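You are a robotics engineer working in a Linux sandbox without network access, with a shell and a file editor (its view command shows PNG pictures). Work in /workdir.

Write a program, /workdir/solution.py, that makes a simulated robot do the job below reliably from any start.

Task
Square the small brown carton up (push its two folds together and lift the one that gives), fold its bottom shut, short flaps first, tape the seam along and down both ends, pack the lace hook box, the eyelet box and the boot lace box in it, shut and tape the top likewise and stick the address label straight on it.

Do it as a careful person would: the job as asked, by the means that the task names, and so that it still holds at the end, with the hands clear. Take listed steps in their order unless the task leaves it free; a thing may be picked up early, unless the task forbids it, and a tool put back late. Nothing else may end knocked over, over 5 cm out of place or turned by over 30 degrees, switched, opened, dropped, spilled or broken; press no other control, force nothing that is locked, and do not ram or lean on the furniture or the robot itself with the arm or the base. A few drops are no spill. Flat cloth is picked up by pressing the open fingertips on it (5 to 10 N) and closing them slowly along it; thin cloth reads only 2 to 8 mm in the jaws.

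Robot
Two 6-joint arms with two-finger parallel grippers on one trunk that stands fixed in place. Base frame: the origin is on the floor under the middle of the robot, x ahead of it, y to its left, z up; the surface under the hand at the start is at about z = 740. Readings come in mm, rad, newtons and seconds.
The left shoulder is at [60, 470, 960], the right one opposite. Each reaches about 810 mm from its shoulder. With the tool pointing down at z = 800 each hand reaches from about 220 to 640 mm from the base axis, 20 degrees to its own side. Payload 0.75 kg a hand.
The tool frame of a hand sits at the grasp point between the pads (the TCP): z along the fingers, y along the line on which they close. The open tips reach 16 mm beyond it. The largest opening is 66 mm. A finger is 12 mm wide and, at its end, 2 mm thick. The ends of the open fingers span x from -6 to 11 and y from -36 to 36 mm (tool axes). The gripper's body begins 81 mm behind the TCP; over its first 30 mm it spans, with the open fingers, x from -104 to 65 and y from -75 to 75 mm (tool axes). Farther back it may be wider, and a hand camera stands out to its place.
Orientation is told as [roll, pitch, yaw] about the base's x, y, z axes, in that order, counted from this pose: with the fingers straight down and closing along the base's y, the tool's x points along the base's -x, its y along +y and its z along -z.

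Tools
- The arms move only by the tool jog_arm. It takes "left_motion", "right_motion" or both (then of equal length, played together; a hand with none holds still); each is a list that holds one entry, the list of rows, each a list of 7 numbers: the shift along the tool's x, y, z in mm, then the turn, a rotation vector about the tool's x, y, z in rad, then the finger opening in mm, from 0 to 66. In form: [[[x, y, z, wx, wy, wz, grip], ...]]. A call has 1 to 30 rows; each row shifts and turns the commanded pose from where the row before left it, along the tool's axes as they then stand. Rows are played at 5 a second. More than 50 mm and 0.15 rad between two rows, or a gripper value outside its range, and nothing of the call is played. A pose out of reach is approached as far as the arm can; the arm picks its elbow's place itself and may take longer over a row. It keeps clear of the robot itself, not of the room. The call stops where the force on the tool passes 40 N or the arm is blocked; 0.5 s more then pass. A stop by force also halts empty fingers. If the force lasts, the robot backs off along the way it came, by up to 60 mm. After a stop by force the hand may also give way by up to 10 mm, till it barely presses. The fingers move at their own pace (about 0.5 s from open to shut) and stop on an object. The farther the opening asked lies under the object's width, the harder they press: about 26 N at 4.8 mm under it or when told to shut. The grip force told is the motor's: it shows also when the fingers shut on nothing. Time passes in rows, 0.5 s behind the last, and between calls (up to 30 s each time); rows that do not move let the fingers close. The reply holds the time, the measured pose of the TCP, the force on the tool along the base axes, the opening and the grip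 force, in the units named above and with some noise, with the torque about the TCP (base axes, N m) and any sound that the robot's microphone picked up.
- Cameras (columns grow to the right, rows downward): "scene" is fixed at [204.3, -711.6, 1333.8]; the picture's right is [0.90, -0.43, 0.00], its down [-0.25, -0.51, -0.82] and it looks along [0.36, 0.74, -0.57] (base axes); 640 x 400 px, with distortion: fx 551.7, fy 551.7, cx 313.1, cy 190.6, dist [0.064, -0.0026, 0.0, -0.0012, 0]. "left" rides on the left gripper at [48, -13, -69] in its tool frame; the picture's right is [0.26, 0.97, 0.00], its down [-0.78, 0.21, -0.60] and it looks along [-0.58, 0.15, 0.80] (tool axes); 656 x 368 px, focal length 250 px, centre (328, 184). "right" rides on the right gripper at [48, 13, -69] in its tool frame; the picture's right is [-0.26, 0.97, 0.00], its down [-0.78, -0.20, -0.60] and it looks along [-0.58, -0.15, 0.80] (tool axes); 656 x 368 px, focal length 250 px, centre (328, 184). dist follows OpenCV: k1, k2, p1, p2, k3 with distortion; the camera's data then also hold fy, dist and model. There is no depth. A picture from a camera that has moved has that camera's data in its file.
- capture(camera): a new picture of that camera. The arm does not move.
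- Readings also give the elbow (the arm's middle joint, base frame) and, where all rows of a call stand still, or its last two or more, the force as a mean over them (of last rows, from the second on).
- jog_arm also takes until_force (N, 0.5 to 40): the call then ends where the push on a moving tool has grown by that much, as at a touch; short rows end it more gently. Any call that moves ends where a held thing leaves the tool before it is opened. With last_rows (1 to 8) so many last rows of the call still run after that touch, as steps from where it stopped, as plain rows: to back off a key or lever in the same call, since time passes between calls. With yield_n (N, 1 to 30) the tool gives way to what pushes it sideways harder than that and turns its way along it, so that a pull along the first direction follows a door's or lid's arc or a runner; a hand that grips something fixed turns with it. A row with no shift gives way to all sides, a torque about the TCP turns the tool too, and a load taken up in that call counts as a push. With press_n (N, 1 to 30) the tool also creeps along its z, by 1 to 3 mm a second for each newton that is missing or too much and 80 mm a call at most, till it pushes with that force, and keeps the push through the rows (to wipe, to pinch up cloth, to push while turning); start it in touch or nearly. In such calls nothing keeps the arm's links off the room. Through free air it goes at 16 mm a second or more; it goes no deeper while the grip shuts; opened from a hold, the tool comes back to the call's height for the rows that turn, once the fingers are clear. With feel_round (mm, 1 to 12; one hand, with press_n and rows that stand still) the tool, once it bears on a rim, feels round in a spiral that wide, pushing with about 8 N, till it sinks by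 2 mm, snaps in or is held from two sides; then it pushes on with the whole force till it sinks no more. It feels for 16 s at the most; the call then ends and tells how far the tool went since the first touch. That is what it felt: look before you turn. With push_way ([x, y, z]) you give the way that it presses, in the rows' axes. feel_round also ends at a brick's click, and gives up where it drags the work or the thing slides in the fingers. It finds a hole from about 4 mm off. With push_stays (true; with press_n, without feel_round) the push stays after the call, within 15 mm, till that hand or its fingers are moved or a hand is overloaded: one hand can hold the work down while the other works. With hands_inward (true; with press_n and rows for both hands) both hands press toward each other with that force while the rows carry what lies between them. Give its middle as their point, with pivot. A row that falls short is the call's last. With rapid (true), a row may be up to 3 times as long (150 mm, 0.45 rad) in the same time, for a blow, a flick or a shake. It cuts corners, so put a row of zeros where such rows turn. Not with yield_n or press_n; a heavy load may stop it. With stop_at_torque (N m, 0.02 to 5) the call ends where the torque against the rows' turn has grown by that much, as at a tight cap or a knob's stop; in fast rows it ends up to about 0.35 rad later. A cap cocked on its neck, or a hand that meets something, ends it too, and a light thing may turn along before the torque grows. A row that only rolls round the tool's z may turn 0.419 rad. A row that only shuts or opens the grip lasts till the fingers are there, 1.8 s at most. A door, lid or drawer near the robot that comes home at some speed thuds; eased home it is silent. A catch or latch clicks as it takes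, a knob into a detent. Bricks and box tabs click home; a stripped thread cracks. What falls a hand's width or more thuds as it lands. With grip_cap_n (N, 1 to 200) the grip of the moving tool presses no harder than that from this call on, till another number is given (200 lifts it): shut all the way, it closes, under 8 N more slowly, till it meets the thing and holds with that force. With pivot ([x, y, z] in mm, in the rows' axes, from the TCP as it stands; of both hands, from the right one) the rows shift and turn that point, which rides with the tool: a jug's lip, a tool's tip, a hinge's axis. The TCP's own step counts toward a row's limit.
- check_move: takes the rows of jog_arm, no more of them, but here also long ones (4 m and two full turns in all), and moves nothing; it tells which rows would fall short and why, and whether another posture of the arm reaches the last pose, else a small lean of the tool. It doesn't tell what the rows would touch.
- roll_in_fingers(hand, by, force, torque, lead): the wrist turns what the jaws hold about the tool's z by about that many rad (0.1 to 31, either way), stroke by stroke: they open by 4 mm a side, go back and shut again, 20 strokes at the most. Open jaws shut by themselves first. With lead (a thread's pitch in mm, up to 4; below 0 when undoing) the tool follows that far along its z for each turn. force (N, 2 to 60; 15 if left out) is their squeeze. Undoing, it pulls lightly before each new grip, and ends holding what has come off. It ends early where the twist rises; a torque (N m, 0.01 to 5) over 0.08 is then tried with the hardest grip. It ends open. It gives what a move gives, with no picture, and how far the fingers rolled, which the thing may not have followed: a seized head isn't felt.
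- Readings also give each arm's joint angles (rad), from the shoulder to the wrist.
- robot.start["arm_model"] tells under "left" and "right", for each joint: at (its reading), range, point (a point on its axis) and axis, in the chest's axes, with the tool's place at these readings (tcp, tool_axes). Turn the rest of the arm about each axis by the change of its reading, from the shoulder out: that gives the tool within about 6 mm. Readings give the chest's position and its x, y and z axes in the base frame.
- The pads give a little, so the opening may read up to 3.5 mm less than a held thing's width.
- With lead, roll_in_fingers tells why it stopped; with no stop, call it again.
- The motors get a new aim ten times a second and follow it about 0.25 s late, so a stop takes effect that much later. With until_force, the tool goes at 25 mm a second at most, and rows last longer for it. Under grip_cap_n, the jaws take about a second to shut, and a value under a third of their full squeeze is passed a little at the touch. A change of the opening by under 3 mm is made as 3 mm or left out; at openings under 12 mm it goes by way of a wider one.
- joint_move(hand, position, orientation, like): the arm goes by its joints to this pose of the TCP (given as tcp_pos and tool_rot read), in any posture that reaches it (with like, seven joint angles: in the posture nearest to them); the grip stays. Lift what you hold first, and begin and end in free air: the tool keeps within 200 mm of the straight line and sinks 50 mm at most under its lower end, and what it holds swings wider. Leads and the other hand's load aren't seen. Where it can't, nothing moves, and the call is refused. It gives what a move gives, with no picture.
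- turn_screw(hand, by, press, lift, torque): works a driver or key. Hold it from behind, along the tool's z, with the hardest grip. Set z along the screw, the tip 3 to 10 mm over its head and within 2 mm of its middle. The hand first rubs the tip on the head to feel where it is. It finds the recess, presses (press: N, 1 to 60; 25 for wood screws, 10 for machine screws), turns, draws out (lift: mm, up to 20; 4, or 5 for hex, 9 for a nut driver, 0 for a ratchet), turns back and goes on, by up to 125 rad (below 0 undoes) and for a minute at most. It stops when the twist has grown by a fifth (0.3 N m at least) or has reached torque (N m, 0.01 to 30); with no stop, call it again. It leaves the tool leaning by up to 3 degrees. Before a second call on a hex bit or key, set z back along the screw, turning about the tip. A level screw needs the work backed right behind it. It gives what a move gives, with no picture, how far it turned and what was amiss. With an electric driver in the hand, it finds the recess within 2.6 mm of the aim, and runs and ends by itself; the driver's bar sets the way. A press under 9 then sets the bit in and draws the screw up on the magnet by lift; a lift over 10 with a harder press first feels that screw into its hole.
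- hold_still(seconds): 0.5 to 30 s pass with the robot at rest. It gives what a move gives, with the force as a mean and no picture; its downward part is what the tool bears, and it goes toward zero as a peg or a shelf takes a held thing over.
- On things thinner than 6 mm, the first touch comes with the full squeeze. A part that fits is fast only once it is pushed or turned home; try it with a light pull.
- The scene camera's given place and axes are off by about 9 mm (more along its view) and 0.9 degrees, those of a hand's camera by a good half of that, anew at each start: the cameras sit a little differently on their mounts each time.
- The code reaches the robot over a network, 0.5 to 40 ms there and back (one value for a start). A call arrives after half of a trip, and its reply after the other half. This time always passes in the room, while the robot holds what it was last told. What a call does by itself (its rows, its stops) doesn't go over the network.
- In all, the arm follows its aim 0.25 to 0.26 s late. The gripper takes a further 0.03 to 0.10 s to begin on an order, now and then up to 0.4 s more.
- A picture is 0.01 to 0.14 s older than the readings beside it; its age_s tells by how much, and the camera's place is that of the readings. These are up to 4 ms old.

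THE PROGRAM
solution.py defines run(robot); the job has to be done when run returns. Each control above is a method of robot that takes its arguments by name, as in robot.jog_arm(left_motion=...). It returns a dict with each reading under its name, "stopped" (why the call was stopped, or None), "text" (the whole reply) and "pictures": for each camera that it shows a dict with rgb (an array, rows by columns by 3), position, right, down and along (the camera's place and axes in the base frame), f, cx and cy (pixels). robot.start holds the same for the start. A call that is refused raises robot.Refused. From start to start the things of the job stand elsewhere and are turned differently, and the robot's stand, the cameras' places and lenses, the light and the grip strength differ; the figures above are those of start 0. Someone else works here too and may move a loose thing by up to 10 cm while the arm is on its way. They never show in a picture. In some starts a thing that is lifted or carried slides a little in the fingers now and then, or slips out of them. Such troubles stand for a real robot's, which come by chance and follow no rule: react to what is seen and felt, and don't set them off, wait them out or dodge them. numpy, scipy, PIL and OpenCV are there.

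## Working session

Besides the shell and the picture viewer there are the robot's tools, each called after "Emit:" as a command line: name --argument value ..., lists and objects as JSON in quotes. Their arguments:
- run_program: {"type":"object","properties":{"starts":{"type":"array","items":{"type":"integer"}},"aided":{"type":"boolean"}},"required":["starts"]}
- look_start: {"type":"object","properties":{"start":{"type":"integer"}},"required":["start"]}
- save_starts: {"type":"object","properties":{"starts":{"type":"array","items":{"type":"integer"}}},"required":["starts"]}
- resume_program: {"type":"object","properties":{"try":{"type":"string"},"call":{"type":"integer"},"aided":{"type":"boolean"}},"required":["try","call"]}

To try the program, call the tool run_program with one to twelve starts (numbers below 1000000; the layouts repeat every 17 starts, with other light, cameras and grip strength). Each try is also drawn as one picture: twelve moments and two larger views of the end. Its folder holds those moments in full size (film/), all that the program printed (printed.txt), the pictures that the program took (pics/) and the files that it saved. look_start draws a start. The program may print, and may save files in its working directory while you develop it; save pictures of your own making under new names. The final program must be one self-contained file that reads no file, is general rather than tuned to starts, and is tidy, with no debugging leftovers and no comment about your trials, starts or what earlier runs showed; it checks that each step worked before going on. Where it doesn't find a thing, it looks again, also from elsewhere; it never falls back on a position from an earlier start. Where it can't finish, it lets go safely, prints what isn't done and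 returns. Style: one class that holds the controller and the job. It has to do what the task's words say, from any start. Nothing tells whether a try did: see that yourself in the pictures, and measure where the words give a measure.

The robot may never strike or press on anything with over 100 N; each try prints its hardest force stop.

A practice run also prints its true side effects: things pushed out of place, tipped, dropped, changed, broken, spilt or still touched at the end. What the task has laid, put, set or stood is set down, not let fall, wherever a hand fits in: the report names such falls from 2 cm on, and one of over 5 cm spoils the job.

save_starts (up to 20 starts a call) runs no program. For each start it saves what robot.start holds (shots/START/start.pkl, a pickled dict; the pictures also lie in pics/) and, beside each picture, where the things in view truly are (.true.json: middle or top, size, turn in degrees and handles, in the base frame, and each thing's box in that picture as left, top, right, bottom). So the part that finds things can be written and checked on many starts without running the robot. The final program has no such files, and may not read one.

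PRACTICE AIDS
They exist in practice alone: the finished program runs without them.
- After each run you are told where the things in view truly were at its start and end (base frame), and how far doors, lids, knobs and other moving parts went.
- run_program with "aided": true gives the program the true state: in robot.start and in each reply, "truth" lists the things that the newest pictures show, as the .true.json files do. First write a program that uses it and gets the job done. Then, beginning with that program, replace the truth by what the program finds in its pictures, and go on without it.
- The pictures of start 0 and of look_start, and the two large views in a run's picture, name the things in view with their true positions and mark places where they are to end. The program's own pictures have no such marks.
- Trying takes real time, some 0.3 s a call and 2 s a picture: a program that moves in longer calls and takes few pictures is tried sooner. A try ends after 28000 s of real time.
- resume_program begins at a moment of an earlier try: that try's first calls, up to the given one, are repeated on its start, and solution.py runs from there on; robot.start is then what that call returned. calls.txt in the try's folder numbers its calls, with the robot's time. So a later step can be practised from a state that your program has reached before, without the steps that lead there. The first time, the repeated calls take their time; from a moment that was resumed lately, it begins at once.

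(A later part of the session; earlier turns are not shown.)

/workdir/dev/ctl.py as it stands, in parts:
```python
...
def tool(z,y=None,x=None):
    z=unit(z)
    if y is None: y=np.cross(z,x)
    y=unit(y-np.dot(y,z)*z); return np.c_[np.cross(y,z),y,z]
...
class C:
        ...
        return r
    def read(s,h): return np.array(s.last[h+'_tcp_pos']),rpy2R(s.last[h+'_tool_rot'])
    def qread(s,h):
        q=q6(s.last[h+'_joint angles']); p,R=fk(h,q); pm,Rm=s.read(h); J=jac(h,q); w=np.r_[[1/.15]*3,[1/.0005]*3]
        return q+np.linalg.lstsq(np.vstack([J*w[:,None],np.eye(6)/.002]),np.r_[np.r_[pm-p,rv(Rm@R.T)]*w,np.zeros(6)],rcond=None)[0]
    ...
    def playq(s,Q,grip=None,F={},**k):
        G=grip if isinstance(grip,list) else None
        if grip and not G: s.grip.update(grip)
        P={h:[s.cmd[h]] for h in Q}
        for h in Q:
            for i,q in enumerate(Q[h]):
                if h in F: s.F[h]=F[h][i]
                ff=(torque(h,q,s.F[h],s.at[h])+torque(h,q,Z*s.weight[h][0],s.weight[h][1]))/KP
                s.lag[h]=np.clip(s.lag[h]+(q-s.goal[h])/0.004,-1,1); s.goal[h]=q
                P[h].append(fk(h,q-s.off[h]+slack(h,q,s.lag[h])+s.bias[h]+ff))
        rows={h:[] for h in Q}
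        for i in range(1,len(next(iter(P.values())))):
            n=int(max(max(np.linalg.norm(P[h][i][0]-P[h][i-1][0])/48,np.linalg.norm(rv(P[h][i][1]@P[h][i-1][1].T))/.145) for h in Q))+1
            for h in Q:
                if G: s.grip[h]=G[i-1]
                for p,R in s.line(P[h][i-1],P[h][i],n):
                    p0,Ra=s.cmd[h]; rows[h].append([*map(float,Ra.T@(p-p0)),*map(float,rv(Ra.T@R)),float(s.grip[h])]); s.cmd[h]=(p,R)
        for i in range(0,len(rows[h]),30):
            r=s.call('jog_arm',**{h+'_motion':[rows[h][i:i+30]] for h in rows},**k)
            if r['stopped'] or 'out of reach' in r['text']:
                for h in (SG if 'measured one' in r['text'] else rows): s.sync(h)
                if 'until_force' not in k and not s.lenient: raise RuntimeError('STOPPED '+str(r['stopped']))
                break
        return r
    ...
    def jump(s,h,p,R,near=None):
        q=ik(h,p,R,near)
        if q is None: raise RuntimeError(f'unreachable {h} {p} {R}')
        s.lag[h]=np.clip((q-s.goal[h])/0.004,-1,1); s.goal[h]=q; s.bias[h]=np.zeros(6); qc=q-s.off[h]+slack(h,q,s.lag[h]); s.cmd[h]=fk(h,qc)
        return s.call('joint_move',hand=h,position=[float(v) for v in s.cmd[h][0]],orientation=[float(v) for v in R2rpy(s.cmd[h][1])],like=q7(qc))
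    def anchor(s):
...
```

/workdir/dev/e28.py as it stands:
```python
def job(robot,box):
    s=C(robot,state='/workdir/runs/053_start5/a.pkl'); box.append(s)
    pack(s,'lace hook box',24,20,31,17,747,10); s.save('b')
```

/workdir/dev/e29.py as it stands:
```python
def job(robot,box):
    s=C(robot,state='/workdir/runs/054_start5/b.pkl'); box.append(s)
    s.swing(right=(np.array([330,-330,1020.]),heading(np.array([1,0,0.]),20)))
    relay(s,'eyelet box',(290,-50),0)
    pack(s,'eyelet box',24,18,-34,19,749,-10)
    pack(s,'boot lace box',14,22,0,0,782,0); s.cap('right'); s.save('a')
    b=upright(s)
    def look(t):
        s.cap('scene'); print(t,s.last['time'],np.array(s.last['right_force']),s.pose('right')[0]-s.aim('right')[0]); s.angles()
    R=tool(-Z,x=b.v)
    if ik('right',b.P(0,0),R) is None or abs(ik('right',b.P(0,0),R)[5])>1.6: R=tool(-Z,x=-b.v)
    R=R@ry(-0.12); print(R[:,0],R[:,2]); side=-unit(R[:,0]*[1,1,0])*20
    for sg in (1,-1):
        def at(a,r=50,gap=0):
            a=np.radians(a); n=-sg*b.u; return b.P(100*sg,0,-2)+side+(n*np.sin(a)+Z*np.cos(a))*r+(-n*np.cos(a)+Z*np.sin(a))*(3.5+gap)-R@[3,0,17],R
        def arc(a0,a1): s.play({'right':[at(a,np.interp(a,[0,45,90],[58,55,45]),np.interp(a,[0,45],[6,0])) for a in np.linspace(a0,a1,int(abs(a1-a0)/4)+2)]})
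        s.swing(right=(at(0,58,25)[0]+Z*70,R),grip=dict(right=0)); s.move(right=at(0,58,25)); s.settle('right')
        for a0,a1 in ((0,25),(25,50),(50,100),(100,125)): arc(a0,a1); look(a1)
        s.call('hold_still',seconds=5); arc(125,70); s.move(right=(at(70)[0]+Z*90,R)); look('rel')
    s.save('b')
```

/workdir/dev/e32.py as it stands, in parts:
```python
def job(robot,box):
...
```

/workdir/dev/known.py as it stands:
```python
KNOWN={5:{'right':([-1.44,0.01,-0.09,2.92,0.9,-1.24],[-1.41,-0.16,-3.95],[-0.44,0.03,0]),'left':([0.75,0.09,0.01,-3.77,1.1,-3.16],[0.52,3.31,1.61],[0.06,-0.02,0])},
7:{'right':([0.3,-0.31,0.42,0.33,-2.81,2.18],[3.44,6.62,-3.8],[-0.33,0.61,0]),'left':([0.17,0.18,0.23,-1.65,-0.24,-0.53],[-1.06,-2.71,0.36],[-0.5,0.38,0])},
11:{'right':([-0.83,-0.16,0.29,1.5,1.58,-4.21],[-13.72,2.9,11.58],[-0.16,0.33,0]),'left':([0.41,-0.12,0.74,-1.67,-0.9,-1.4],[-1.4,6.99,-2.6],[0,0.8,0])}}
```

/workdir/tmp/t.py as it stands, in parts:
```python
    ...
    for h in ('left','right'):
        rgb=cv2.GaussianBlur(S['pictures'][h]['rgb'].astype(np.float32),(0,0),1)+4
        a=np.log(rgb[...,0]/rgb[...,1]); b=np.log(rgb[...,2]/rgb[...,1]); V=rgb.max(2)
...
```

View /workdir/tmp/v.png

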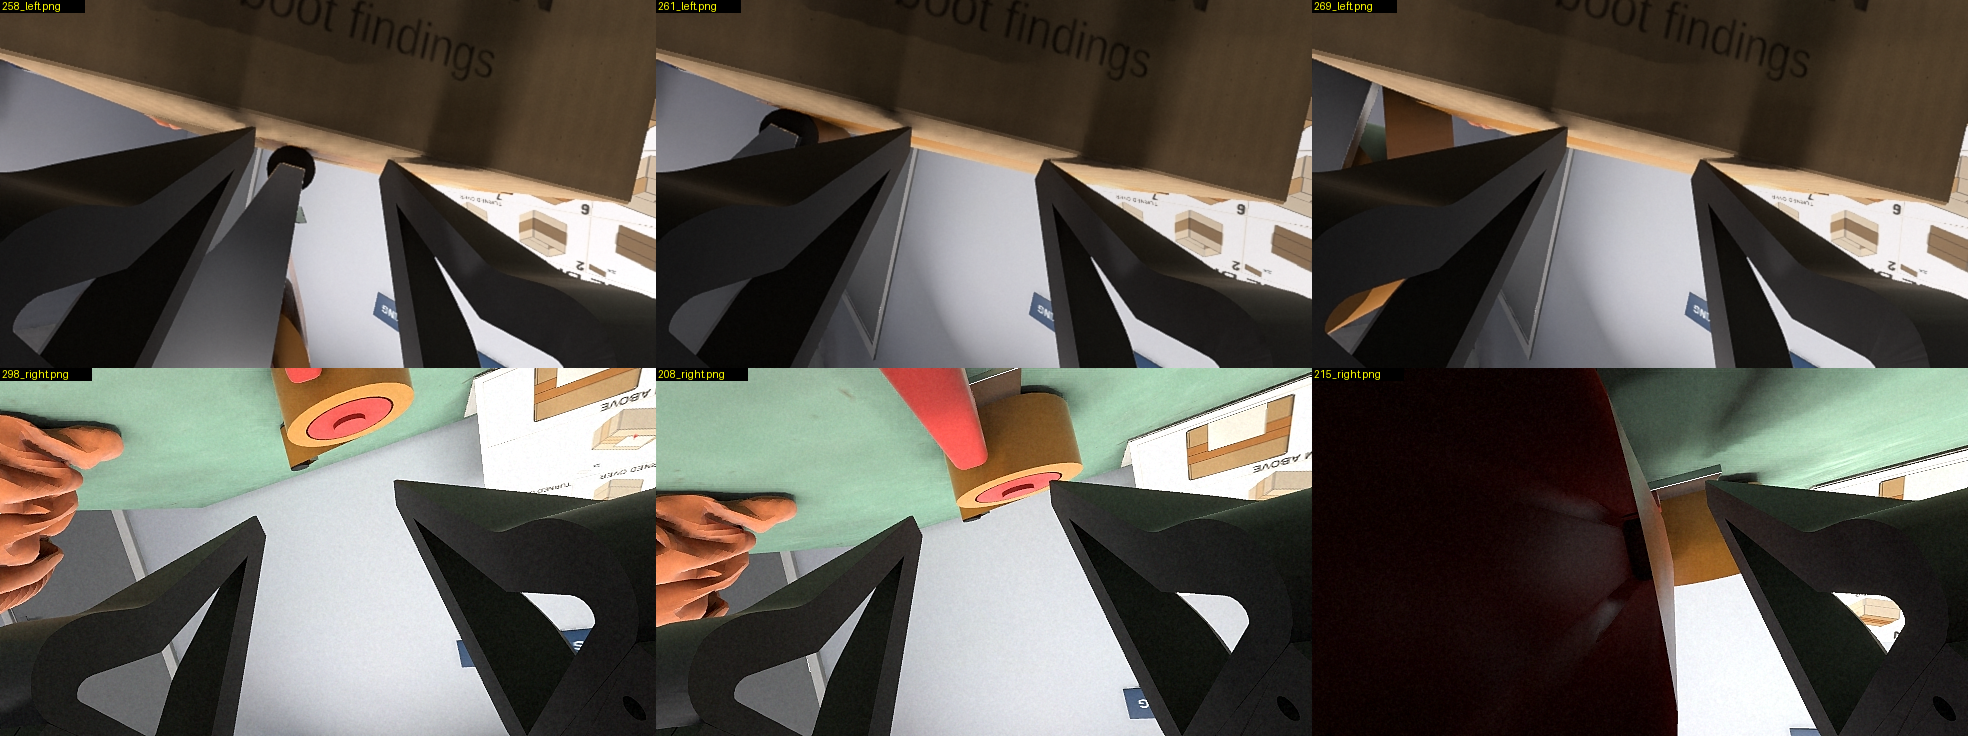

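```bash
mkdir -p /workdir/src && cd /workdir/src && cat > 10_head.py <<'E'
"""Square up, shut, tape, fill and label the small brown carton.

Lengths are in mm and forces in N. Joint angles are in rad, all other angles in degrees. A pose is a tuple
(position, axes) or (position, axes, force that the tool is to exert), in the base frame.
"""
from itertools import product
from types import SimpleNamespace as Record

import cv2
import numpy as np
from scipy.ndimage import map_coordinates
from scipy.optimize import least_squares
from scipy.spatial.transform import Rotation

X, Y, Z = np.eye(3)
TABLE = 740.0

# The arms: shoulder, upper arm, forearm and hand, with six joints each.
SIDE = {'left': -1, 'right': 1}
UPPER_ARM, ELBOW_OFFSET, FOREARM, HAND = np.hypot(300, 60), np.arctan2(60, 300), 300.0, 200.0
JOINT_LOW = np.array([-3.054, -1.815, 0.035, -3.054, -1.8326, -3.054])
JOINT_HIGH = np.array([3.054, 1.2217, 3.1067, 3.054, 2.199, 3.054])
JOINT_STEP = np.array([0.08, 0.08, 0.08, 0.13, 0.13, 0.14])
STIFFNESS = np.array([280, 240, 350, 55, 120, 14.0])  # N m per rad
FRICTION = np.array([3.3, 9, 8, 4.4, 5, 3.4]) / 1000  # rad by which a moving joint trails
SAG = np.array([0, 2.8, 1.4, 8, 2.5, 0]) / 1000  # rad per N m of the arm's own weight
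DOWN = np.diag([-1.0, 1, -1])
FINGERTIP = np.array([3, 0, 17.0])

# Spheres (x, y, z, radius) in tool axes that cover a finger and the rest of the hand.
FINGER_SPHERES = np.array([[3, 2, 12, 6], [2, 4, 0, 9], [1, 6, -15, 13], [0, 6, -32, 19], [0, 6, -52, 25]], float)
HAND_SPHERES = np.array([[0, y, -85, 21] for y in (-58, -30, 0, 30, 58)] + [
    [54, 12, -82, 16], [54, -12, -82, 16], [32, 0, -98, 19], [-55, 0, -118, 25], [-92, 8, -119, 29],
    [-92, -8, -119, 29], [-10, 0, -120, 35], [-10, 0, -157, 35]], float)

# Places (middle, half size) that the arms keep out of: table, own base and mast, leaflet and wall.
ROOM = [((400, 0, TABLE - 200), (900, 1500, 200)), ((-35, 0, 650), (200, 900, 198)), ((-200, 0, 1200), (220, 200, 600)),
        ((820, -190, 900), (200, 230, 200)), ((920, 0, 1000), (200, 1500, 600))]

# Colours as (log red/green, log blue/green), counted from those of the green mat.
COLOURS = {'mat': (0, 0), 'card': (0.42, -0.175), 'white': (0.2, 0.18), 'red': (1.2, 0), 'amber': (0.63, -0.72),
           'yellow': (0.45, -1.2), 'green': (-0.42, -0.43), 'blue': (-0.3, 0.65), 'cloth': (0.85, -0.3)}

# The carton's half length, half width and half height between its creases, its flaps and its card.
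LONG, SHORT, HIGH, FLAP, CARD = 100.0, 70.0, 50.5, 70.0, 3.5
GOODS = {'lace hook box': ('blue', (80, 50, 35)), 'eyelet box': ('yellow', (70, 50, 32)),
         'boot lace box': ('green', (115, 44, 30))}
BOARD, LABEL, FEEDER = (140, 250, 9), (114, 76, 0.4), (118, 120, 75)

# The tape gun in its own axes: x from handle to nose, z along the axle of the roll.
GUN_ROLL, GUN_ROLLER, GUN_GRIP = np.array([33.5, 7, 0]), np.array([141.5, -50.5, 0]), np.array([-71, -17.5, -3])


# ---------------------------------------------------------------------------------------------------- geometry

def unit(v):
    return np.asarray(v, float) / np.linalg.norm(v)


def level(azimuth):
    """The level direction at this angle from x."""
    return np.array([np.cos(np.radians(azimuth)), np.sin(np.radians(azimuth)), 0])


def bearing(v):
    return np.degrees(np.arctan2(v[1], v[0]))


def wrap(angle, period=360):
    return (angle + period / 2) % period - period / 2


def blend(a, b, angle):
    """The direction a, turned by the angle toward b."""
    return a * np.cos(np.radians(angle)) + b * np.sin(np.radians(angle))


def spin(axis, rad):
    """Rotations about base axis 0, 1 or 2, for one angle or an array of them."""
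    i, j = (axis + 1) % 3, (axis + 2) % 3
    m = np.zeros(np.shape(rad) + (3, 3))
    m[..., axis, axis] = 1
    m[..., i, i] = m[..., j, j] = np.cos(rad)
    m[..., j, i], m[..., i, j] = np.sin(rad), -np.sin(rad)
    return m


def turn(vector):
    """The rotation with this rotation vector."""
    return Rotation.from_rotvec(np.radians(vector)).as_matrix()


def yawed(angle):
    return spin(2, np.radians(angle))


def rotvec(axes):
    return Rotation.from_matrix(axes).as_rotvec()


def frame(z, x):
    """Tool axes with this z, and with x as near to the given direction as can be."""
    y = unit(np.cross(z, x))
    return np.c_[np.cross(y, unit(z)), y, unit(z)]


def pointing(azimuth, dip, roll=0):
    """Tool axes that point this way and this far under level; at roll 0 the hand's camera is underneath."""
    return yawed(azimuth) @ spin(1, np.radians(dip - 90)) @ DOWN @ yawed(roll)


def tip_at(point, axes, tip=FINGERTIP):
    """The pose that puts a point of the tool at a point of the room."""
    return point - axes @ tip, axes


def shifted(pose, by):
    return (pose[0] + by, *pose[1:])


def between(a, b, step=25, twist=7):
    """Poses on the straight way from a to b, without a."""
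    w = rotvec(b[1] @ a[1].T)
    n = int(max(np.linalg.norm(b[0] - a[0]) / step, np.degrees(np.linalg.norm(w)) / twist)) + 1
    return divide(a, b, n)


def divide(a, b, n):
    t = np.arange(1, n + 1)[:, None] / n
    return list(zip(a[0] + (b[0] - a[0]) * t, Rotation.from_rotvec(rotvec(b[1] @ a[1].T) * t).as_matrix() @ a[1]))


# -------------------------------------------------------------------------------------------------- kinematics

def shoulder(hand):
    return np.array([60, -470.0 * SIDE[hand], 960])


def chain(hand, q):
    """Where the links are at joint angles q (one set or many)."""
    s, q = SIDE[hand], np.asarray(q).T
    waist = spin(2, s * q[0])
    fore = waist @ spin(1, q[1] + q[2])
    rolled = fore @ spin(2, s * q[3])
    axes = rolled @ spin(1, q[4]) @ spin(2, s * q[5])
    elbow = shoulder(hand) + UPPER_ARM * (waist @ spin(1, q[1] + ELBOW_OFFSET))[..., 2]
    wrist = elbow + FOREARM * fore[..., 2]
    hinges = [s * waist[..., 2], waist[..., 1], waist[..., 1], s * fore[..., 2], rolled[..., 1], s * axes[..., 2]]
    return Record(tcp=wrist + HAND * axes[..., 2], axes=axes, elbow=elbow, wrist=wrist, hinges=np.array(hinges))


def forward(hand, q):
    links = chain(hand, q)
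    return links.tcp, links.axes


def jacobian(hand, q, point=None):
    """How each joint shifts a point that rides on the tool, and turns the tool."""
    links = chain(hand, q)
    pivots = np.array([shoulder(hand)] * 2 + [links.elbow] + [links.wrist] * 3)
    return np.c_[np.cross(links.hinges, (links.tcp if point is None else point) - pivots), links.hinges].T


def inverse(hand, poses, bend):
    """Joint angles along the poses, with the wrist bent to this side (1 or -1); NaN where they are too far."""
    s, axes = SIDE[hand], np.array([pose[1] for pose in poses])
    d = np.array([pose[0] for pose in poses]) - HAND * axes[..., 2] - shoulder(hand)
    cosine = ((d ** 2).sum(1) - UPPER_ARM ** 2 - FOREARM ** 2) / (2 * UPPER_ARM * FOREARM)
    elbow = np.arccos(np.where(np.abs(cosine) <= 1, cosine, np.nan))
    waist = np.arctan2(d[:, 1], d[:, 0])
    upper = (np.arctan2(np.hypot(d[:, 0], d[:, 1]), d[:, 2])
             - np.arctan2(FOREARM * np.sin(elbow), UPPER_ARM + FOREARM * np.cos(elbow)))
    m = (spin(2, waist) @ spin(1, upper + elbow)).transpose(0, 2, 1) @ axes
    first = np.unwrap(np.arctan2(bend * m[:, 1, 2], bend * m[:, 0, 2]))
    last = np.unwrap(np.arctan2(bend * m[:, 2, 1], -bend * m[:, 2, 0]))
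    return np.c_[s * waist, upper - ELBOW_OFFSET, elbow + ELBOW_OFFSET, s * first,
                 bend * np.arccos(np.clip(m[:, 2, 2], -1, 1)), s * last]


def joint_line(a, b):
    """Small joint steps from a to b; the other joints wait while the wrist passes through straight."""
    corners = [a, b]
    if a[4] * b[4] < 0:
        t = np.clip(np.sort((np.array([0.3, -0.3]) - a[4]) / (b[4] - a[4])), 0, 1)
        middle = np.tile(a + (b - a) * t[0] / (t[0] + 1 - t[1] + 1e-9), (2, 1))
        middle[:, 4] = a[4] + (b[4] - a[4]) * t
        corners = [a, *middle, b]
    along = np.r_[0, np.cumsum(np.abs(np.diff(corners, axis=0) / JOINT_STEP).max(1))]
    at = np.linspace(0, along[-1], int(along[-1]) + 2)[1:]
    return np.array([np.interp(at, along, joint) for joint in np.transpose(corners)]).T


def give(hand, q, sense, loads):
    """How far beyond q to aim the soft joints, for friction in this sense, weight, and loads (point, force)."""
    links = chain(hand, q)

    def torque(point, force):
        return jacobian(hand, q, point)[:3].T @ force / 1000

    weight = torque(links.wrist + links.axes @ [-15, 0, 90], 9 * Z)
    weight[:3] += torque((links.elbow + links.wrist) / 2, 9 * Z)[:3]
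    weight[:2] += torque((links.elbow + shoulder(hand)) / 2, 8 * Z)[:2]
    friction = FRICTION + [0, 0.0013 * abs(weight[1]), 0, 0, 0, 0]
    load = sum(torque(links.tcp + links.axes @ point, force) for point, force in loads)
    return sense * friction + weight * SAG + load / STIFFNESS


# ------------------------------------------------------------------------- shapes: lists of convex sets of points

CORNERS = np.array(list(product((0, 1), repeat=3)), float)


def brick(low, high):
    return low + CORNERS * np.subtract(high, low)


def block(size, shift=0):
    """A box that stands on the origin, or this far along x from it."""
    return brick((shift - size[0] / 2, -size[1] / 2, 0), (shift + size[0] / 2, size[1] / 2, size[2]))


def drum(middle, radius, low, high):
    return np.array([middle + radius * level(a) + Z * z for a in range(0, 360, 15) for z in (low, high)])


def placed(parts, origin, axes):
    return [origin + part @ axes.T for part in parts]


def tube(skew, upper, lower):
    """The carton about its middle, long sides along x; flaps are listed from the -y side, anticlockwise."""
    corners = [X * LONG * a + level(skew) * SHORT * b for a, b in ((-1, -1), (1, -1), (1, 1), (-1, 1), (-1, -1))]
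    parts = []
    for i, (a, b) in enumerate(zip(corners, corners[1:])):
        along, high = unit(b - a), HIGH - CARD * (i % 2)
        out = np.cross(along, Z)
        parts.append(a - Z * high + CORNERS @ [b - a, out * CARD, Z * 2 * high])
        for up, angle in ((Z, upper[i]), (-Z, lower[i])):
            edges = [b - a - 3 * along, blend(up, -out, angle) * FLAP, blend(out, up, angle) * CARD]
            parts.append(a + 1.5 * along + up * high + CORNERS @ edges)
    return parts


def lying_carton(at):
    """at: x, y and yaw of the wall on the table, and the angle to which the carton is open."""
    middle = np.r_[at[:2], TABLE + CARD] + blend(level(at[2]), Z, at[3]) * SHORT
    return placed(tube(at[3], [0] * 4, [0] * 4), middle, yawed(at[2]) @ np.c_[X, Z, -Y])


def upturned_carton(at):
    """at: x, y, yaw, the angle of the corners, and the angles of the four flaps on top; it stands on the others."""
    return placed(tube(at[3], at[4:8], [0] * 4), np.r_[at[:2], TABLE + FLAP + HIGH], yawed(at[2]))


def upright_carton(at):
    return placed(tube(at[3], at[4:8], [90] * 4), np.r_[at[:2], TABLE + CARD + HIGH - 1], yawed(at[2]))


def resting(parts):
    """The shape of a rigid thing that stands level; at: x, y, yaw, z."""
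    return lambda at: placed(parts, np.r_[at[:2], at[3]], yawed(at[2]))


GUN_HANDLE = brick((-153, -28, -15), (-33, -7, 15))
GUN_CORE = drum(GUN_ROLL, 37.5, 24, 25)
GUN_BODY = [GUN_HANDLE, drum(GUN_ROLL, 54, -25, 25), brick((-40, -63, -29), (153, 0, 27))]
E
cat > 20_motion.py <<'E'


class CartonPacker:
    """The controller of both arms, the cameras, and the job."""

    def __init__(self, robot):
        self.robot, self.reply, self.heard = robot, robot.start, ''
        self.random = np.random.default_rng(0)
        self.things, self.mat_colour = {}, {}
        self.mount = {camera: np.zeros(6) for camera in ('scene', *SIDE)}
        self.arm = {hand: Record(offset=np.zeros(6), grip=66.0, tip=FINGERTIP, loads=[], spheres=np.zeros((0, 4)))
                    for hand in SIDE}
        for hand in SIDE:
            self.resync(hand)

    # ------------------------------------------------------------------------------------------------ readings

    def call(self, control, **arguments):
        self.reply = getattr(self.robot, control)(**arguments)
        self.heard += ' '.join(line for line in self.reply['text'].split('\n') if 'heard' in line)
        return self.reply

    def read_pose(self, hand):
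        axes = Rotation.from_euler('xyz', self.reply[hand + '_tool_rot']).as_matrix() @ DOWN
        return np.array(self.reply[hand + '_tcp_pos']), axes

    def read_joints(self, hand):
        """The joint readings, sharpened by the tool's pose, which is told more finely."""
        q = np.delete(self.reply[hand + '_joint angles'], 2)
        (p, axes), (read_p, read_axes) = forward(hand, q), self.read_pose(hand)
        weight = 1 / np.repeat([0.15, 0.0005], 3)
        error = np.r_[read_p - p, rotvec(read_axes @ axes.T)] * weight
        system = np.vstack([jacobian(hand, q) * weight[:, None], np.eye(6) / 0.002])
        return q + np.linalg.lstsq(system, np.r_[error, np.zeros(6)], rcond=None)[0]

    def joints(self, hand):
        return self.read_joints(hand) + self.arm[hand].offset

    def pose(self, hand):
        """Where the tool truly is."""
        return forward(hand, self.joints(hand))

    def aim(self, hand):
        """Where the tool is meant to be."""
        return forward(hand, self.arm[hand].goal)

    def miss(self, hand):
        """The way from where the fingertips are meant to be to where they are."""
        (p, axes), (aim, aim_axes) = self.pose(hand), self.aim(hand)
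        return p - aim + (axes - aim_axes) @ self.arm[hand].tip

    def width(self, hand):
        return self.reply[hand + '_width']

    # -------------------------------------------------------------------------------------------------- motion

    def resync(self, hand):
        """Go on from where the arm is, as the robot does after a stop."""
        arm = self.arm[hand]
        arm.command, arm.goal, arm.adrift = self.read_pose(hand), self.joints(hand), True
        arm.sense, arm.bias, arm.push = np.zeros(6), np.zeros(6), np.zeros(3)

    def order(self, hand, q):
        """Take q as the arm's goal, and give the joint angles to command for it."""
        arm = self.arm[hand]
        arm.sense, arm.goal = np.clip(arm.sense + (q - arm.goal) / 0.004, -1, 1), q
        return q - arm.offset + arm.bias + give(hand, q, arm.sense, [(arm.tip, arm.push)] + arm.loads)

    def anchor(self, hand, q):
        """Go to q by an absolute move, after which the commanded pose is known exactly."""
        arm = self.arm[hand]
        arm.bias = np.zeros(6)
        command = self.order(hand, q)
        arm.command, arm.adrift = forward(hand, command), False
        try:
            self.call('joint_move', hand=hand, position=arm.command[0].tolist(), like=np.insert(command, 2, 0).tolist(),
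                      orientation=Rotation.from_matrix(arm.command[1] @ DOWN).as_euler('xyz').tolist())
        except self.robot.Refused:
            self.resync(hand)

    def follow(self, paths, pushes=None):
        """Play equally long joint paths, with the force that each tool is to exert at each step."""
        rows = {hand: [] for hand in paths}
        for i in range(len(next(iter(paths.values())))):
            ends = {}
            for hand, path in paths.items():
                if pushes:
                    self.arm[hand].push = pushes[hand][i]
                ends[hand] = forward(hand, self.order(hand, path[i]))
            count = max(len(between(self.arm[hand].command, end, 48, 8.3)) for hand, end in ends.items())
            for hand, end in ends.items():
                arm = self.arm[hand]
                for p, axes in divide(arm.command, end, count):
                    back = arm.command[1].T
                    rows[hand].append(np.r_[back @ (p - arm.command[0]), rotvec(back @ axes), arm.grip].tolist())
                    arm.command = p, axes
        for first in range(0, len(rows[hand]), 30):
            reply = self.call('jog_arm', **{hand + '_motion': [rows[hand][first:first + 30]] for hand in rows})
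            if reply['stopped'] or 'out of reach' in reply['text']:
                for hand in SIDE if 'measured one' in reply['text'] else rows:
                    self.resync(hand)
                raise RuntimeError(f"the move was stopped ({reply['stopped'] or 'out of reach'})")

    def play(self, **poses):
        """Pass through equally long lists of poses."""
        paths = {}
        for hand, way in poses.items():
            now = self.arm[hand].goal
            paths[hand] = path = inverse(hand, way, np.sign(now[4]))
            if not ((path > JOINT_LOW) & (path < JOINT_HIGH) & (np.abs(np.diff([now, *path], axis=0)) < 0.9)).all():
                raise RuntimeError(f'the {hand} arm cannot reach its place')
        self.follow(paths, {hand: [pose[2] if len(pose) > 2 else np.zeros(3) for pose in way]
                            for hand, way in poses.items()})

    def move(self, step=25, rows=1, **targets):
        """Go straight to the poses, by at most this step a row, and change the push evenly on the way."""
        count = max(rows, *(len(between(self.aim(hand), pose, step)) for hand, pose in targets.items()))
        ways = {}
        for hand, pose in targets.items():
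            pushes = np.linspace(self.arm[hand].push, pose[2] if len(pose) > 2 else np.zeros(3), count + 1)[1:]
            ways[hand] = [(*at, push) for at, push in zip(divide(self.aim(hand), pose, count), pushes)]
        self.play(**ways)

    def nudge(self, hand, by, step=25):
        self.move(step, **{hand: shifted(self.aim(hand), by)})

    def settle(self, *hands):
        """In free air: trim the command till the joints are at their goal."""
        for _ in range(3):
            errors = {hand: self.arm[hand].goal - self.joints(hand) for hand in hands}
            off = [hand for hand in hands if np.linalg.norm(self.miss(hand)) > 1.5 or np.abs(errors[hand]).max() > 0.012]
            if not off:
                return
            for hand in off:
                arm, error = self.arm[hand], errors[hand]
                large = np.abs(error) > 0.0015
                arm.bias = np.clip(arm.bias + 0.8 * error * large, -0.05, 0.05)
                arm.sense = np.where(large, arm.sense + 0.7 * (np.sign(error) - arm.sense), arm.sense)
            self.follow({hand: [self.arm[hand].goal] for hand in off})

    def fingers(self, hand, opening):
        """Open or shut the fingers, and give the width at which they end."""
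        self.arm[hand].grip = float(opening)
        self.follow({hand: [self.arm[hand].goal] * 4})
        return self.width(hand)

    def wait(self, seconds):
        self.call('hold_still', seconds=seconds)

    # ------------------------------------------------------------------------------------------------ planning

    def spheres(self, hand, path, opening):
        """Middles and radii of spheres that cover the arm (the first ten), its hand and its load along a path."""
        links = chain(hand, path)
        finger = FINGER_SPHERES + [0, opening / 2, 0, 0]
        local = np.vstack([finger, finger * [1, -1, 1, 1], HAND_SPHERES, self.arm[hand].spheres])
        upper = [shoulder(hand) + (links.elbow - shoulder(hand)) * t for t in (0, 0.33, 0.66, 1)]
        fore = [links.elbow + (links.wrist - links.elbow) * t for t in (0.2, 0.4, 0.55, 0.7, 0.85, 1)]
        carried = links.tcp[:, None] + local[:, :3] @ links.axes.transpose(0, 2, 1)
        return np.concatenate([np.stack(upper + fore, 1), carried], 1), np.r_[75, [42] * 3, [35] * 6, local[:, 3]]

    def obstacles(self, ignore=()):
        """Upright boxes (middles, half sizes, axes) round the room's fixtures and the parts of all known things."""
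        boxes = [(middle, half, np.eye(3)) for middle, half in ROOM['table' in ignore:]]
        for name, thing in self.things.items():
            if name not in ignore:
                axes = yawed(thing.at[2])
                for part in (thing.bulk or thing.shape)(thing.at):
                    low, high = (part @ axes).min(0), (part @ axes).max(0)
                    boxes.append((axes @ (low + high) / 2, (high - low) / 2, axes))
        other = {hand: self.spheres(hand, arm.goal[None], arm.grip) for hand, arm in self.arm.items()
                 if hand not in ignore}
        return Record(boxes=[np.array(column) for column in zip(*boxes)], arms=other)

    def room(self, hand, path, obstacles, opening=None):
        """The clearance at each step of a joint path; nearness to a joint's limit counts as want of room."""
        points, radii = self.spheres(hand, path, self.arm[hand].grip if opening is None else opening)
        middles, halves, axes = obstacles.boxes
        local = points[:, None, 2:] @ axes - (middles[:, None] @ axes)
        beyond = np.abs(local) - halves[:, None]
        gaps = np.linalg.norm(np.maximum(beyond, 0), axis=3) + np.minimum(beyond.max(3), 0) - radii[2:]
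        rooms = [gaps.min((1, 2))]

        def apart(a, a_radii, b, b_radii):
            return (np.linalg.norm(a[:, :, None] - b[:, None], axis=3) - a_radii[:, None] - b_radii).min((1, 2))

        rooms += [apart(points, radii, *arm) for name, arm in obstacles.arms.items() if name != hand]
        rooms.append(apart(points[:, 10:], radii[10:], points[:, :7], radii[:7]))
        rooms.append(300 * np.minimum(path - JOINT_LOW, JOINT_HIGH - path).min(1) - 8)
        stretch = np.linalg.norm(points[:, 9] - shoulder(hand), axis=1)
        rooms += [stretch - 185, 2 * (600 - stretch)]
        return np.nan_to_num(np.min(rooms, 0), nan=-1000)

    def choose(self, hand, options, ignore=(), opening=None, enough=12):
        """Of (choice, poses) in order of liking, the first that has room all along, else the roomiest.

        Gives the choice, the joint angles for its first pose, and its least room.
        """
        obstacles, best = self.obstacles(ignore), Record(room=-np.inf)
        for choice, poses in options:
            way = poses[:1] + [pose for a, b in zip(poses, poses[1:]) for pose in between(a, b)]
            paths = [inverse(hand, way, bend) for bend in (1, -1)]
            for path in sorted(paths, key=lambda path: np.abs(path[:, [3, 5]]).max(0).sum()):
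                if np.isfinite(path).all() and (path > JOINT_LOW).all() and (path < JOINT_HIGH).all():
                    room = min(self.room(hand, path, obstacles, opening).min(), 200 * np.abs(path[:, 4]).min() - 25)
                    if room > best.room + 2:
                        best = Record(choice=choice, start=path[0], end=path[-1], room=room)
                    if best.room >= enough:
                        return best
        return best

    def prepare(self, hand, options, ignore=(), opening=None, enough=12):
        """Choose among the options and go to the first pose of the chosen one."""
        best = self.choose(hand, options, ignore, opening, enough)
        if best.room < -3:
            raise RuntimeError(f'there is no room for the {hand} hand')
        self.travel(hand, best.start, opening)
        return best.choice

    def route(self, hand, goal, opening, margin=18):
        """A joint path to the goal that keeps clear of everything: straight, or by way of random detours."""
        start, obstacles = self.arm[hand].goal, self.obstacles()
        ends = self.room(hand, np.array([start, goal]), obstacles, opening)
        found = []
        for attempt in range(900):
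            path = np.vstack([joint_line(a, b) for vias in [self.detour(hand, start, goal, attempt)]
                              for a, b in zip([start] + vias, vias + [goal])])
            if not np.isfinite(path).all() or found and len(path) >= len(found[-1]):
                continue
            twisting = np.abs(np.diff(path[:, 3])) * (np.abs(path[1:, 4]) < 0.2)
            steps = np.arange(len(path))
            need = np.minimum(margin - attempt / 70, np.minimum(ends[0] + steps, ends[1] + steps[::-1]) - 1)
            if twisting.sum() < 0.25 and (self.room(hand, path, obstacles, opening) >= need).all():
                found.append(path)
            if found and (attempt == 0 or attempt > 60):
                break
        if not found:
            raise RuntimeError(f'there is no free way for the {hand} arm')
        return found[-1]

    def detour(self, hand, start, goal, attempt):
        """Via points for a route: none at first, then above its ends and off its middle, ever farther."""
        if attempt == 0:
            return []
        scale, vias = min(1.0, 0.3 + attempt / 200), []
        for q in (start, goal):
            lift = (Z + self.random.normal(0, 0.4, 3)) * self.random.uniform(0, 220) * scale
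            vias.append(inverse(hand, [shifted(forward(hand, q), lift)], np.sign(q[4]))[0])
        middle = (vias[0] + vias[1]) / 2 + scale * self.random.normal([0, -0.3, 0, 0, 0, 0], [0.3, 0.4, 0.4, 1, 1, 1])
        return [via for via in (vias[0], middle, vias[1]) if self.random.random() < 0.6]

    def travel(self, hand, goal, opening=None):
        """Go to these joint angles round all that is in the way, and set the fingers meanwhile."""
        arm = self.arm[hand]
        path = self.route(hand, goal, max(arm.grip, opening or 0))
        if arm.adrift and self.room(hand, arm.goal[None], self.obstacles())[0] > 15:
            self.anchor(hand, path[0])
        arm.grip = arm.grip if opening is None else float(opening)
        arm.bias, arm.push = np.zeros(6), np.zeros(3)
        self.follow({hand: [*path, goal]})
        if np.abs(self.joints(hand) - goal).max() > 0.25:
            self.resync(hand)
            self.anchor(hand, goal)

    def park(self, hand):
        """Take a hand out of the way, high up on its own side."""
        self.travel(hand, np.array([-0.15, -0.45, 1.75, 0, 1.25, 0]))
E
cd /workdir; python3 - <<'E'
src=open('src/10_head.py').read()+open('src/20_motion.py').read()
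g={}; exec(src,g)
import numpy as np,pickle,time
np.set_printoptions(precision=2,suppress=True,linewidth=200)
class R: start=pickle.load(open('shots/0/start.pkl','rb'))
s=g['CartonPacker'](R)
for h in ('left','right'):
    print(s.pose(h)[0],s.read_pose(h)[0],s.arm[h].goal, g['inverse'](h,[s.pose(h)],1))
    q=np.array([-0.15, -0.45, 1.75, 0, 1.25, 0]); print(g['forward'](h,q), s.room(h,np.array([q,s.arm[h].goal]),s.obstacles()))
    t=time.time(); print(len(s.route(h,q,66)),time.time()-t)
import sys; sys.path.insert(0,'dev')
k={}; exec(open('dev/kin_inc.py').read()+open('dev/known.py').read()+open('dev/ctl.py').read(),k)
q=np.array([.5,.3,1.2,.7,-1,.4]); print(k['slack']('left',q,np.ones(6))*1000,g['give']('left',q,np.ones(6),[(np.zeros(3),np.zeros(3))])*1000)
print(g['pointing'](0,90),g['pointing'](90,0))
E
```

```text
[411.2  229.82 995.17] [411.2 229.8 995.2] [ 0.6   0.24  1.47 -0.    1.44  0.6 ] [[ 0.6   0.24  1.47 -0.    1.44  0.6 ]]
(array([ 380.5 ,  518.44, 1170.47]), array([[-0.82, -0.15,  0.55],
       [-0.12,  0.99,  0.08],
       [-0.56,  0.  , -0.83]])) [92.47 84.47]
10 0.001519918441772461
[350.49 -48.01 998.33] [350.4 -48.1 998.3] [0.97 0.59 0.91 0.   1.66 0.96] [[0.97 0.59 0.91 0.   1.66 0.96]]
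(array([ 380.5 , -518.44, 1170.47]), array([[-0.82,  0.15,  0.55],
       [ 0.12,  0.99, -0.08],
       [-0.56,  0.  , -0.83]])) [92.47 64.82]
14 0.0015988349914550781
[ 3.3 -2.3  1.9  0.2  4.5  3.4] [ 3.3 -2.3  1.9  0.2  4.5  3.4]
[[-1.  0.  0.]
 [ 0.  1.  0.]
 [ 0.  0. -1.]] [[-0. -1.  0.]
 [-0.  0.  1.]
 [-1.  0. -0.]]
```

```bash
cd /workdir/src && cat > 30_vision.py <<'E'

    # -------------------------------------------------------------------------------------------------- pictures

    def snap(self, camera):
        """A new picture, freed of distortion and of the camera's colour cast."""
        picture = self.call('capture', camera=camera)['pictures'][camera]
        rgb = picture['rgb']
        place = picture['position'], np.c_[picture['right'], picture['down'], picture['along']]
        view = Record(camera=camera, place=place, f=picture['f'], centre=np.array([picture['cx'], picture['cy']]),
                      scores={}, weight=1.0 if camera in SIDE else 0.35)
        if 'dist' in picture:
            matrix = np.array([[view.f, 0, picture['cx']], [0, picture['fy'], picture['cy']], [0, 0, 1]])
            rgb = cv2.undistort(rgb, matrix, np.array(picture['dist']), None, matrix * [1, view.f / picture['fy'], 1])
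        if camera in SIDE:
            p, axes = self.read_pose(camera)
            view.q, view.place = self.read_joints(camera), (axes.T @ (place[0] - p), axes.T @ place[1])
        smooth = cv2.GaussianBlur(rgb.astype(np.float32), (0, 0), 0.8) + 4
        view.chroma, view.bright = np.log(smooth[..., [0, 2]] / smooth[..., [1]]), smooth.max(2)
        mat = (view.chroma[..., 0] < -0.1) & (view.chroma[..., 1] < 0.05) & (view.bright > 60) & (view.bright < 250)
        known = self.mat_colour.setdefault(camera, [])
        view.white = 1.2 * np.median(view.bright[mat]) if mat.mean() > 0.03 else 190
        if mat.mean() > 0.03:
            known.append(np.median(view.chroma[mat], 0))
        view.chroma -= np.median(known, 0) if known else (-0.25, -0.2)
        return view

    def lens(self, view):
        """Where the camera truly was, and its axes."""
        mount = self.mount[view.camera]
        p, axes = view.place[0] + mount[:3], turn(mount[3:]) @ view.place[1]
        if view.camera == 'scene':
            return p, axes
        tcp, tool = forward(view.camera, view.q + self.arm[view.camera].offset)
        return tcp + tool @ p, tool @ axes

    @staticmethod
    def project(view, lens, points):
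        local = (points - lens[0]) @ lens[1]
        return view.centre + view.f * local[..., :2] / np.maximum(local[..., 2:], 1)

    @staticmethod
    def evidence(view, colours):
        """For each pixel: 1 where it has one of the colours, -1 where it has not, 0 where the dark robot may be."""
        if colours not in view.scores:
            away = {name: np.linalg.norm(view.chroma - np.float32(c), axis=2) for name, c in COLOURS.items()}
            own = np.min([away[name] for name in colours], 0)
            rest = np.min([away[name] for name in away if name not in colours], 0)
            score, light = np.clip((rest - own) / 0.25, -1, 1), view.bright / view.white
            if colours == ('white',):
                score = np.minimum(score, np.clip((light - 0.62) / 0.25, -1, 1))
            else:
                grey = away['white'] <= np.minimum(own, rest)
                score *= np.clip((view.bright - 32) / 22, 0, 1) * np.where(grey, np.clip(10 * light - 5, 0, 1), 1)
            view.scores[colours] = score.astype(np.float32)
        return view.scores[colours]

    def outlines(self, view, lens, parts):
        """The outline of each part in the picture, and each of its corners as a mix of the part's points."""
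        found = []
        for part in parts:
            depth, mix = (part - lens[0]) @ lens[1][:, 2] - 12, np.eye(len(part))
            if depth.min() < 0:
                i, j = np.nonzero((depth[:, None] >= 0) & (depth < 0))
                t = (depth[i] / (depth[i] - depth[j]))[:, None]
                mix = np.vstack([mix[depth >= 0], mix[i] * (1 - t) + mix[j] * t])
            pixels = self.project(view, lens, mix @ part).astype(np.float32)
            hull = cv2.convexHull(pixels, returnPoints=False)[:, 0] if len(mix) else []
            found.append((pixels[hull], mix[hull]))
        return found

    @staticmethod
    def silhouette(view, outlines):
        mask = np.zeros(view.bright.shape, np.uint8)
        for pixels, _ in outlines:
            if len(pixels):
                cv2.fillConvexPoly(mask, np.round(pixels * 8).astype(np.int32), 1, shift=3)
        return mask

    def share(self, views, colours, parts):
        """Of the pixels in which the parts should show, the share that has the colours."""
        scores = np.concatenate([self.evidence(view, colours)[self.silhouette(
            view, self.outlines(view, self.lens(view), parts)) > 0] for view in views])
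        return (scores > 0.3).sum() / max(20, (np.abs(scores) > 0.3).sum())

    def edges(self, view, colours, parts, reach):
        """Pair points on the silhouette's rim with the picture's edges within this many pixels of them."""
        lens, points = self.lens(view), np.vstack(parts)
        outlines, first, mixes, normals = self.outlines(view, lens, parts), 0, [np.zeros((0, len(points)))], [[0, 0]]
        for part, (pixels, mix) in zip(parts, outlines):
            for i in range(len(pixels)):
                side = pixels[i] - pixels[i - 1]
                count = int(min(np.hypot(*side) / 5 + 0.6, 70))
                t = (np.arange(count)[:, None] + 0.5) / max(count, 1)
                mixes.append(np.zeros((count, len(points))))
                mixes[-1][:, first:first + len(part)] = mix[i - 1] * (1 - t) + mix[i] * t
                normals += [np.array([side[1], -side[0]]) / (np.hypot(*side) + 1e-9)] * count
            first += len(part)
        mix, normal = np.vstack(mixes), np.reshape(normals[1:], (-1, 2))
        pixel = self.project(view, lens, mix @ points)
        rim = map_coordinates(self.silhouette(view, outlines), (pixel + 1.8 * normal).T[::-1], order=0, cval=1) == 0
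        mix, normal, pixel = mix[rim], normal[rim], pixel[rim]
        offsets = np.arange(-reach - 3, reach + 3.1, 0.5)
        line = pixel[:, None] + normal[:, None] * offsets[:, None]
        profile = map_coordinates(self.evidence(view, colours), line.T[::-1], order=1).T
        window = np.lib.stride_tricks.sliding_window_view(profile, 13, axis=1)
        inner, outer = window[..., :5].mean(2), window[..., 8:].mean(2)
        fall = np.minimum(inner, -outer)
        best = (fall - 0.25 * np.abs(offsets[6:-6]) / reach - 0.3 * np.abs(window[..., 6])).argmax(1)
        each = np.arange(len(best))
        good = fall[each, best] > 0.4
        crossing = offsets[6 + best] + 0.25 * np.clip(window[each, best, 2:11].sum(1), -4, 4)
        middle = window[:, window.shape[1] // 2]
        in_sight = good | (np.minimum(np.abs(middle[:, 1]), np.abs(middle[:, 11])) > 0.5)
        return Record(view=view, mix=mix[good], normal=normal[good], in_sight=in_sight.sum(),
                      level=((pixel * normal).sum(1) + crossing)[good])

    def slips(self, edges, parts):
        """By how many pixels the rim of the parts lies off each edge."""
        pixels = self.project(edges.view, self.lens(edges.view), edges.mix @ np.vstack(parts))
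        return (pixels * edges.normal).sum(1) - edges.level

    def align(self, views, colours, shape, guess, spread, reaches):
        """Fit a shape's parameters to the edges; gives them, and the share of the rim in sight that lies on one."""
        free, at = np.flatnonzero(spread), np.array(guess, float)
        scale = np.array(spread, float)[free]

        def residuals(values):
            at[free] = values
            parts = shape(at)
            slips = [self.slips(edges, parts) * edges.view.weight / max(1, reach / 5) for edges in paired]
            soft = np.concatenate(slips)
            return np.r_[np.sign(soft) * np.sqrt(np.log1p(soft ** 2)), 2 * (values - np.take(guess, free)) / scale]

        for reach in reaches:
            paired = [self.edges(view, colours, shape(at), reach) for view in views]
            at[free] = least_squares(residuals, at[free].copy(), x_scale=scale, diff_step=None, max_nfev=12).x
        close = sum((np.abs(self.slips(edges, shape(at))) < 2).sum() * edges.view.weight for edges in paired)
        return at, close / max(25, sum(edges.in_sight * edges.view.weight for edges in paired))

    def climb(self, views, colours, shape, guess, spread):
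        """Shift a shape's parameters step by step till it covers as much of its colours as it can."""
        lenses = [self.lens(view) for view in views]

        def cover(at):
            parts = shape(at)
            return sum(view.weight * float(np.vdot(self.evidence(view, colours), self.silhouette(
                view, self.outlines(view, lens, parts)))) for view, lens in zip(views, lenses))

        at, best = np.array(guess, float), cover(guess)
        for size in (1, 0.5, 0.25, 0.12, 0.06):
            for _ in range(8):
                before = best
                for i, sign in product(np.flatnonzero(spread), (1, -1)):
                    trial = at + np.eye(len(at))[i] * sign * size * spread[i]
                    value = cover(trial)
                    if value > best + 15 * size:
                        at, best = trial, value
                if best == before:
                    break
        return at

    def plan_view(self, views, colours, z):
        """The evidence as it falls on a level plane over the table, in cells of 5 mm; also the cells' places."""
        cells = np.stack(np.meshgrid(np.arange(160, 720, 5.0), np.arange(-800, 520, 5.0), [z], indexing='ij'), 3)[:, :, 0]
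        seen = np.array([map_coordinates(self.evidence(view, colours), self.project(
            view, self.lens(view), cells).T[::-1], order=1).T for view in views])
        return seen.sum(0) / np.maximum(np.abs(seen).sum(0), 1), cells

    def scan(self, views, thing, z, yaws):
        """Search the whole table for the place and yaw at which a thing fits best, its top being at this height."""
        seen, cells = self.plan_view(views, thing.colours, z)
        best = -np.inf, thing.at
        for yaw in yaws:
            inside = np.zeros((121, 121), np.uint8)
            for part in thing.shape(np.r_[0, 0, yaw, thing.at[3:]]):
                cv2.fillConvexPoly(inside, cv2.convexHull(np.round(part[:, 1::-1] / 5 + 60).astype(np.int32)), 1)
            ring = cv2.dilate(inside, np.ones((7, 7), np.uint8)) - inside
            match = cv2.filter2D(seen, -1, inside - 0.7 * ring, borderType=cv2.BORDER_CONSTANT)
            if match.max() > best[0]:
                best = match.max(), np.r_[cells.reshape(-1, 3)[match.argmax(), :2], yaw, thing.at[3:]]
        return best[1]

    def measure(self, views, thing, spread):
        """Fit a thing to the views, starting from where it is believed to be; gives the fit and its support."""
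        rough = self.climb(views, thing.colours, thing.shape, thing.at, spread)
        return self.align(views, thing.colours, thing.shape, rough, spread, (7, 4, 3))

    def vantage(self, hand, target, azimuth, dip, distance, roll=0):
        """The pose from which the hand's camera sees the target in this direction, clear of the fingers."""
        axes = pointing(azimuth, dip, roll) @ spin(1, np.radians(17))
        return tip_at(target - distance * pointing(azimuth, dip)[:, 2], axes, np.array([48, 13 * SIDE[hand], -69]))

    def peek(self, hand, target, azimuth, dip, distance):
        """A picture of the target from as near to this direction and distance as the arm gets."""
        changes = product((0, 15, -15, 35, -35, 60, -60, 90, -90), (0, 12, -12, 25, -25), (0, 40, -40, 90, 160),
                          (0, 30, -30, 70, -70))
        ranked = sorted(changes, key=lambda change: np.abs(change) @ [1, 1.2, 0.35, 0.5])
        self.prepare(hand, ((None, [self.vantage(hand, target, azimuth + a, dip + b, distance + c, roll)])
                            for a, b, c, roll in ranked), enough=20)
        return self.snap(hand)
E
cat > 40_survey.py <<'E'

    # ---------------------------------------------------------------------------------------------------- survey

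    def calibration_poses(self, hand, count):
        """Joint angles, as different from each other as can be, at which the hand's camera sees the flat carton."""
        carton, obstacles, usable = self.things['carton'].at, self.obstacles(), []
        for _ in range(2500):
            target = np.r_[carton[:2], TABLE] + yawed(carton[2]) @ self.random.uniform([-70, -80, 0], [210, 80, 0])
            pose = self.vantage(hand, target, *self.random.uniform([-180, 35, 200, -180], [180, 90, 430, 180]))
            q = inverse(hand, [pose], self.random.choice([1, -1]))
            if np.isfinite(q).all() and abs(q[0, 4]) > 0.3 and self.room(hand, q, obstacles)[0] > 25:
                usable.append(q[0])
        usable, chosen = np.array(usable), [self.arm[hand].goal]
        for _ in range(count):
            nearest = np.linalg.norm((usable[:, None] - chosen) * [2, 2, 2, 1, 1.5, 1], axis=2).min(1)
            chosen.append(usable[nearest.argmax()])
        for i in range(1, count):
            chosen[i:] = sorted(chosen[i:], key=lambda q: len(joint_line(chosen[i - 1], q)))
        return chosen[1:]

    def calibrate(self, views):
        """Find the joints' offsets and the cameras' mounts from views of the flat carton; gives the fit's support."""
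        carton = self.things['carton']

        def shape(values):
            self.mount = dict(zip(self.mount, values[3:21].reshape(3, 6).copy()))
            for hand, offset in zip(SIDE, np.radians(values[21:]).reshape(2, 6)):
                arm = self.arm[hand]
                arm.goal, arm.offset = arm.goal + offset - arm.offset, offset
            return carton.shape(np.r_[values[:3], carton.at[3]])

        spread = [40, 40, 8] + [15, 15, 15, 1.5, 1.5, 1.5] + [12, 12, 12, 1, 1, 1] * 2 + [2, 1, 1, 5, 5, 5] * 2
        values, support = self.align(views, carton.colours, shape, np.r_[carton.at[:3], np.zeros(30)], spread,
                                     (45, 30, 20, 12, 7, 4, 3))
        shape(values)
        carton.at[:3] = values[:3]
        return support
E
cd /workdir; python3 - <<'E'
import pickle
D=pickle.load(open('runs/005_start11/log.pkl','rb')); print(D.keys()); print(len(D['log'])); l=[l for l in D['log'] if l.get('cam')]; print([x['cam'] for x in l]); print(l[0].keys(), l[0]['last'].keys(), l[0]['pic'].keys())
E
```

```text
dict_keys(['log', 'truth'])
101
['scene', 'right', 'right', 'right', 'right', 'right', 'right', 'right', 'right', 'right', 'right', 'right', 'right', 'right', 'right', 'right', 'right', 'right', 'right', 'right', 'right', 'right', 'right', 'left', 'left', 'left', 'left', 'left', 'left', 'left', 'left', 'left', 'left', 'left', 'left', 'left', 'left', 'left', 'left', 'left', 'left', 'left', 'left', 'left', 'left', 'left', 'scene', 'left', 'scene', 'left', 'scene']
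dict_keys(['cam', 'pic', 'last']) dict_keys(['stopped', 'text', 'time', 'left_tcp_pos', 'left_tool_rot', 'left_force', 'left_wrist_torque', 'left_width', 'left_grasp_force', 'left_joint angles', 'left_elbow', 'right_tcp_pos', 'right_tool_rot', 'right_force', 'right_wrist_torque', 'right_width', 'right_grasp_force', 'right_joint angles', 'right_elbow', 'chest position', 'chest axes', 'arm_model']) dict_keys(['position', 'right', 'down', 'along', 'f', 'cx', 'cy', 'fy', 'dist', 'model', 'age_s', 'rgb'])
```

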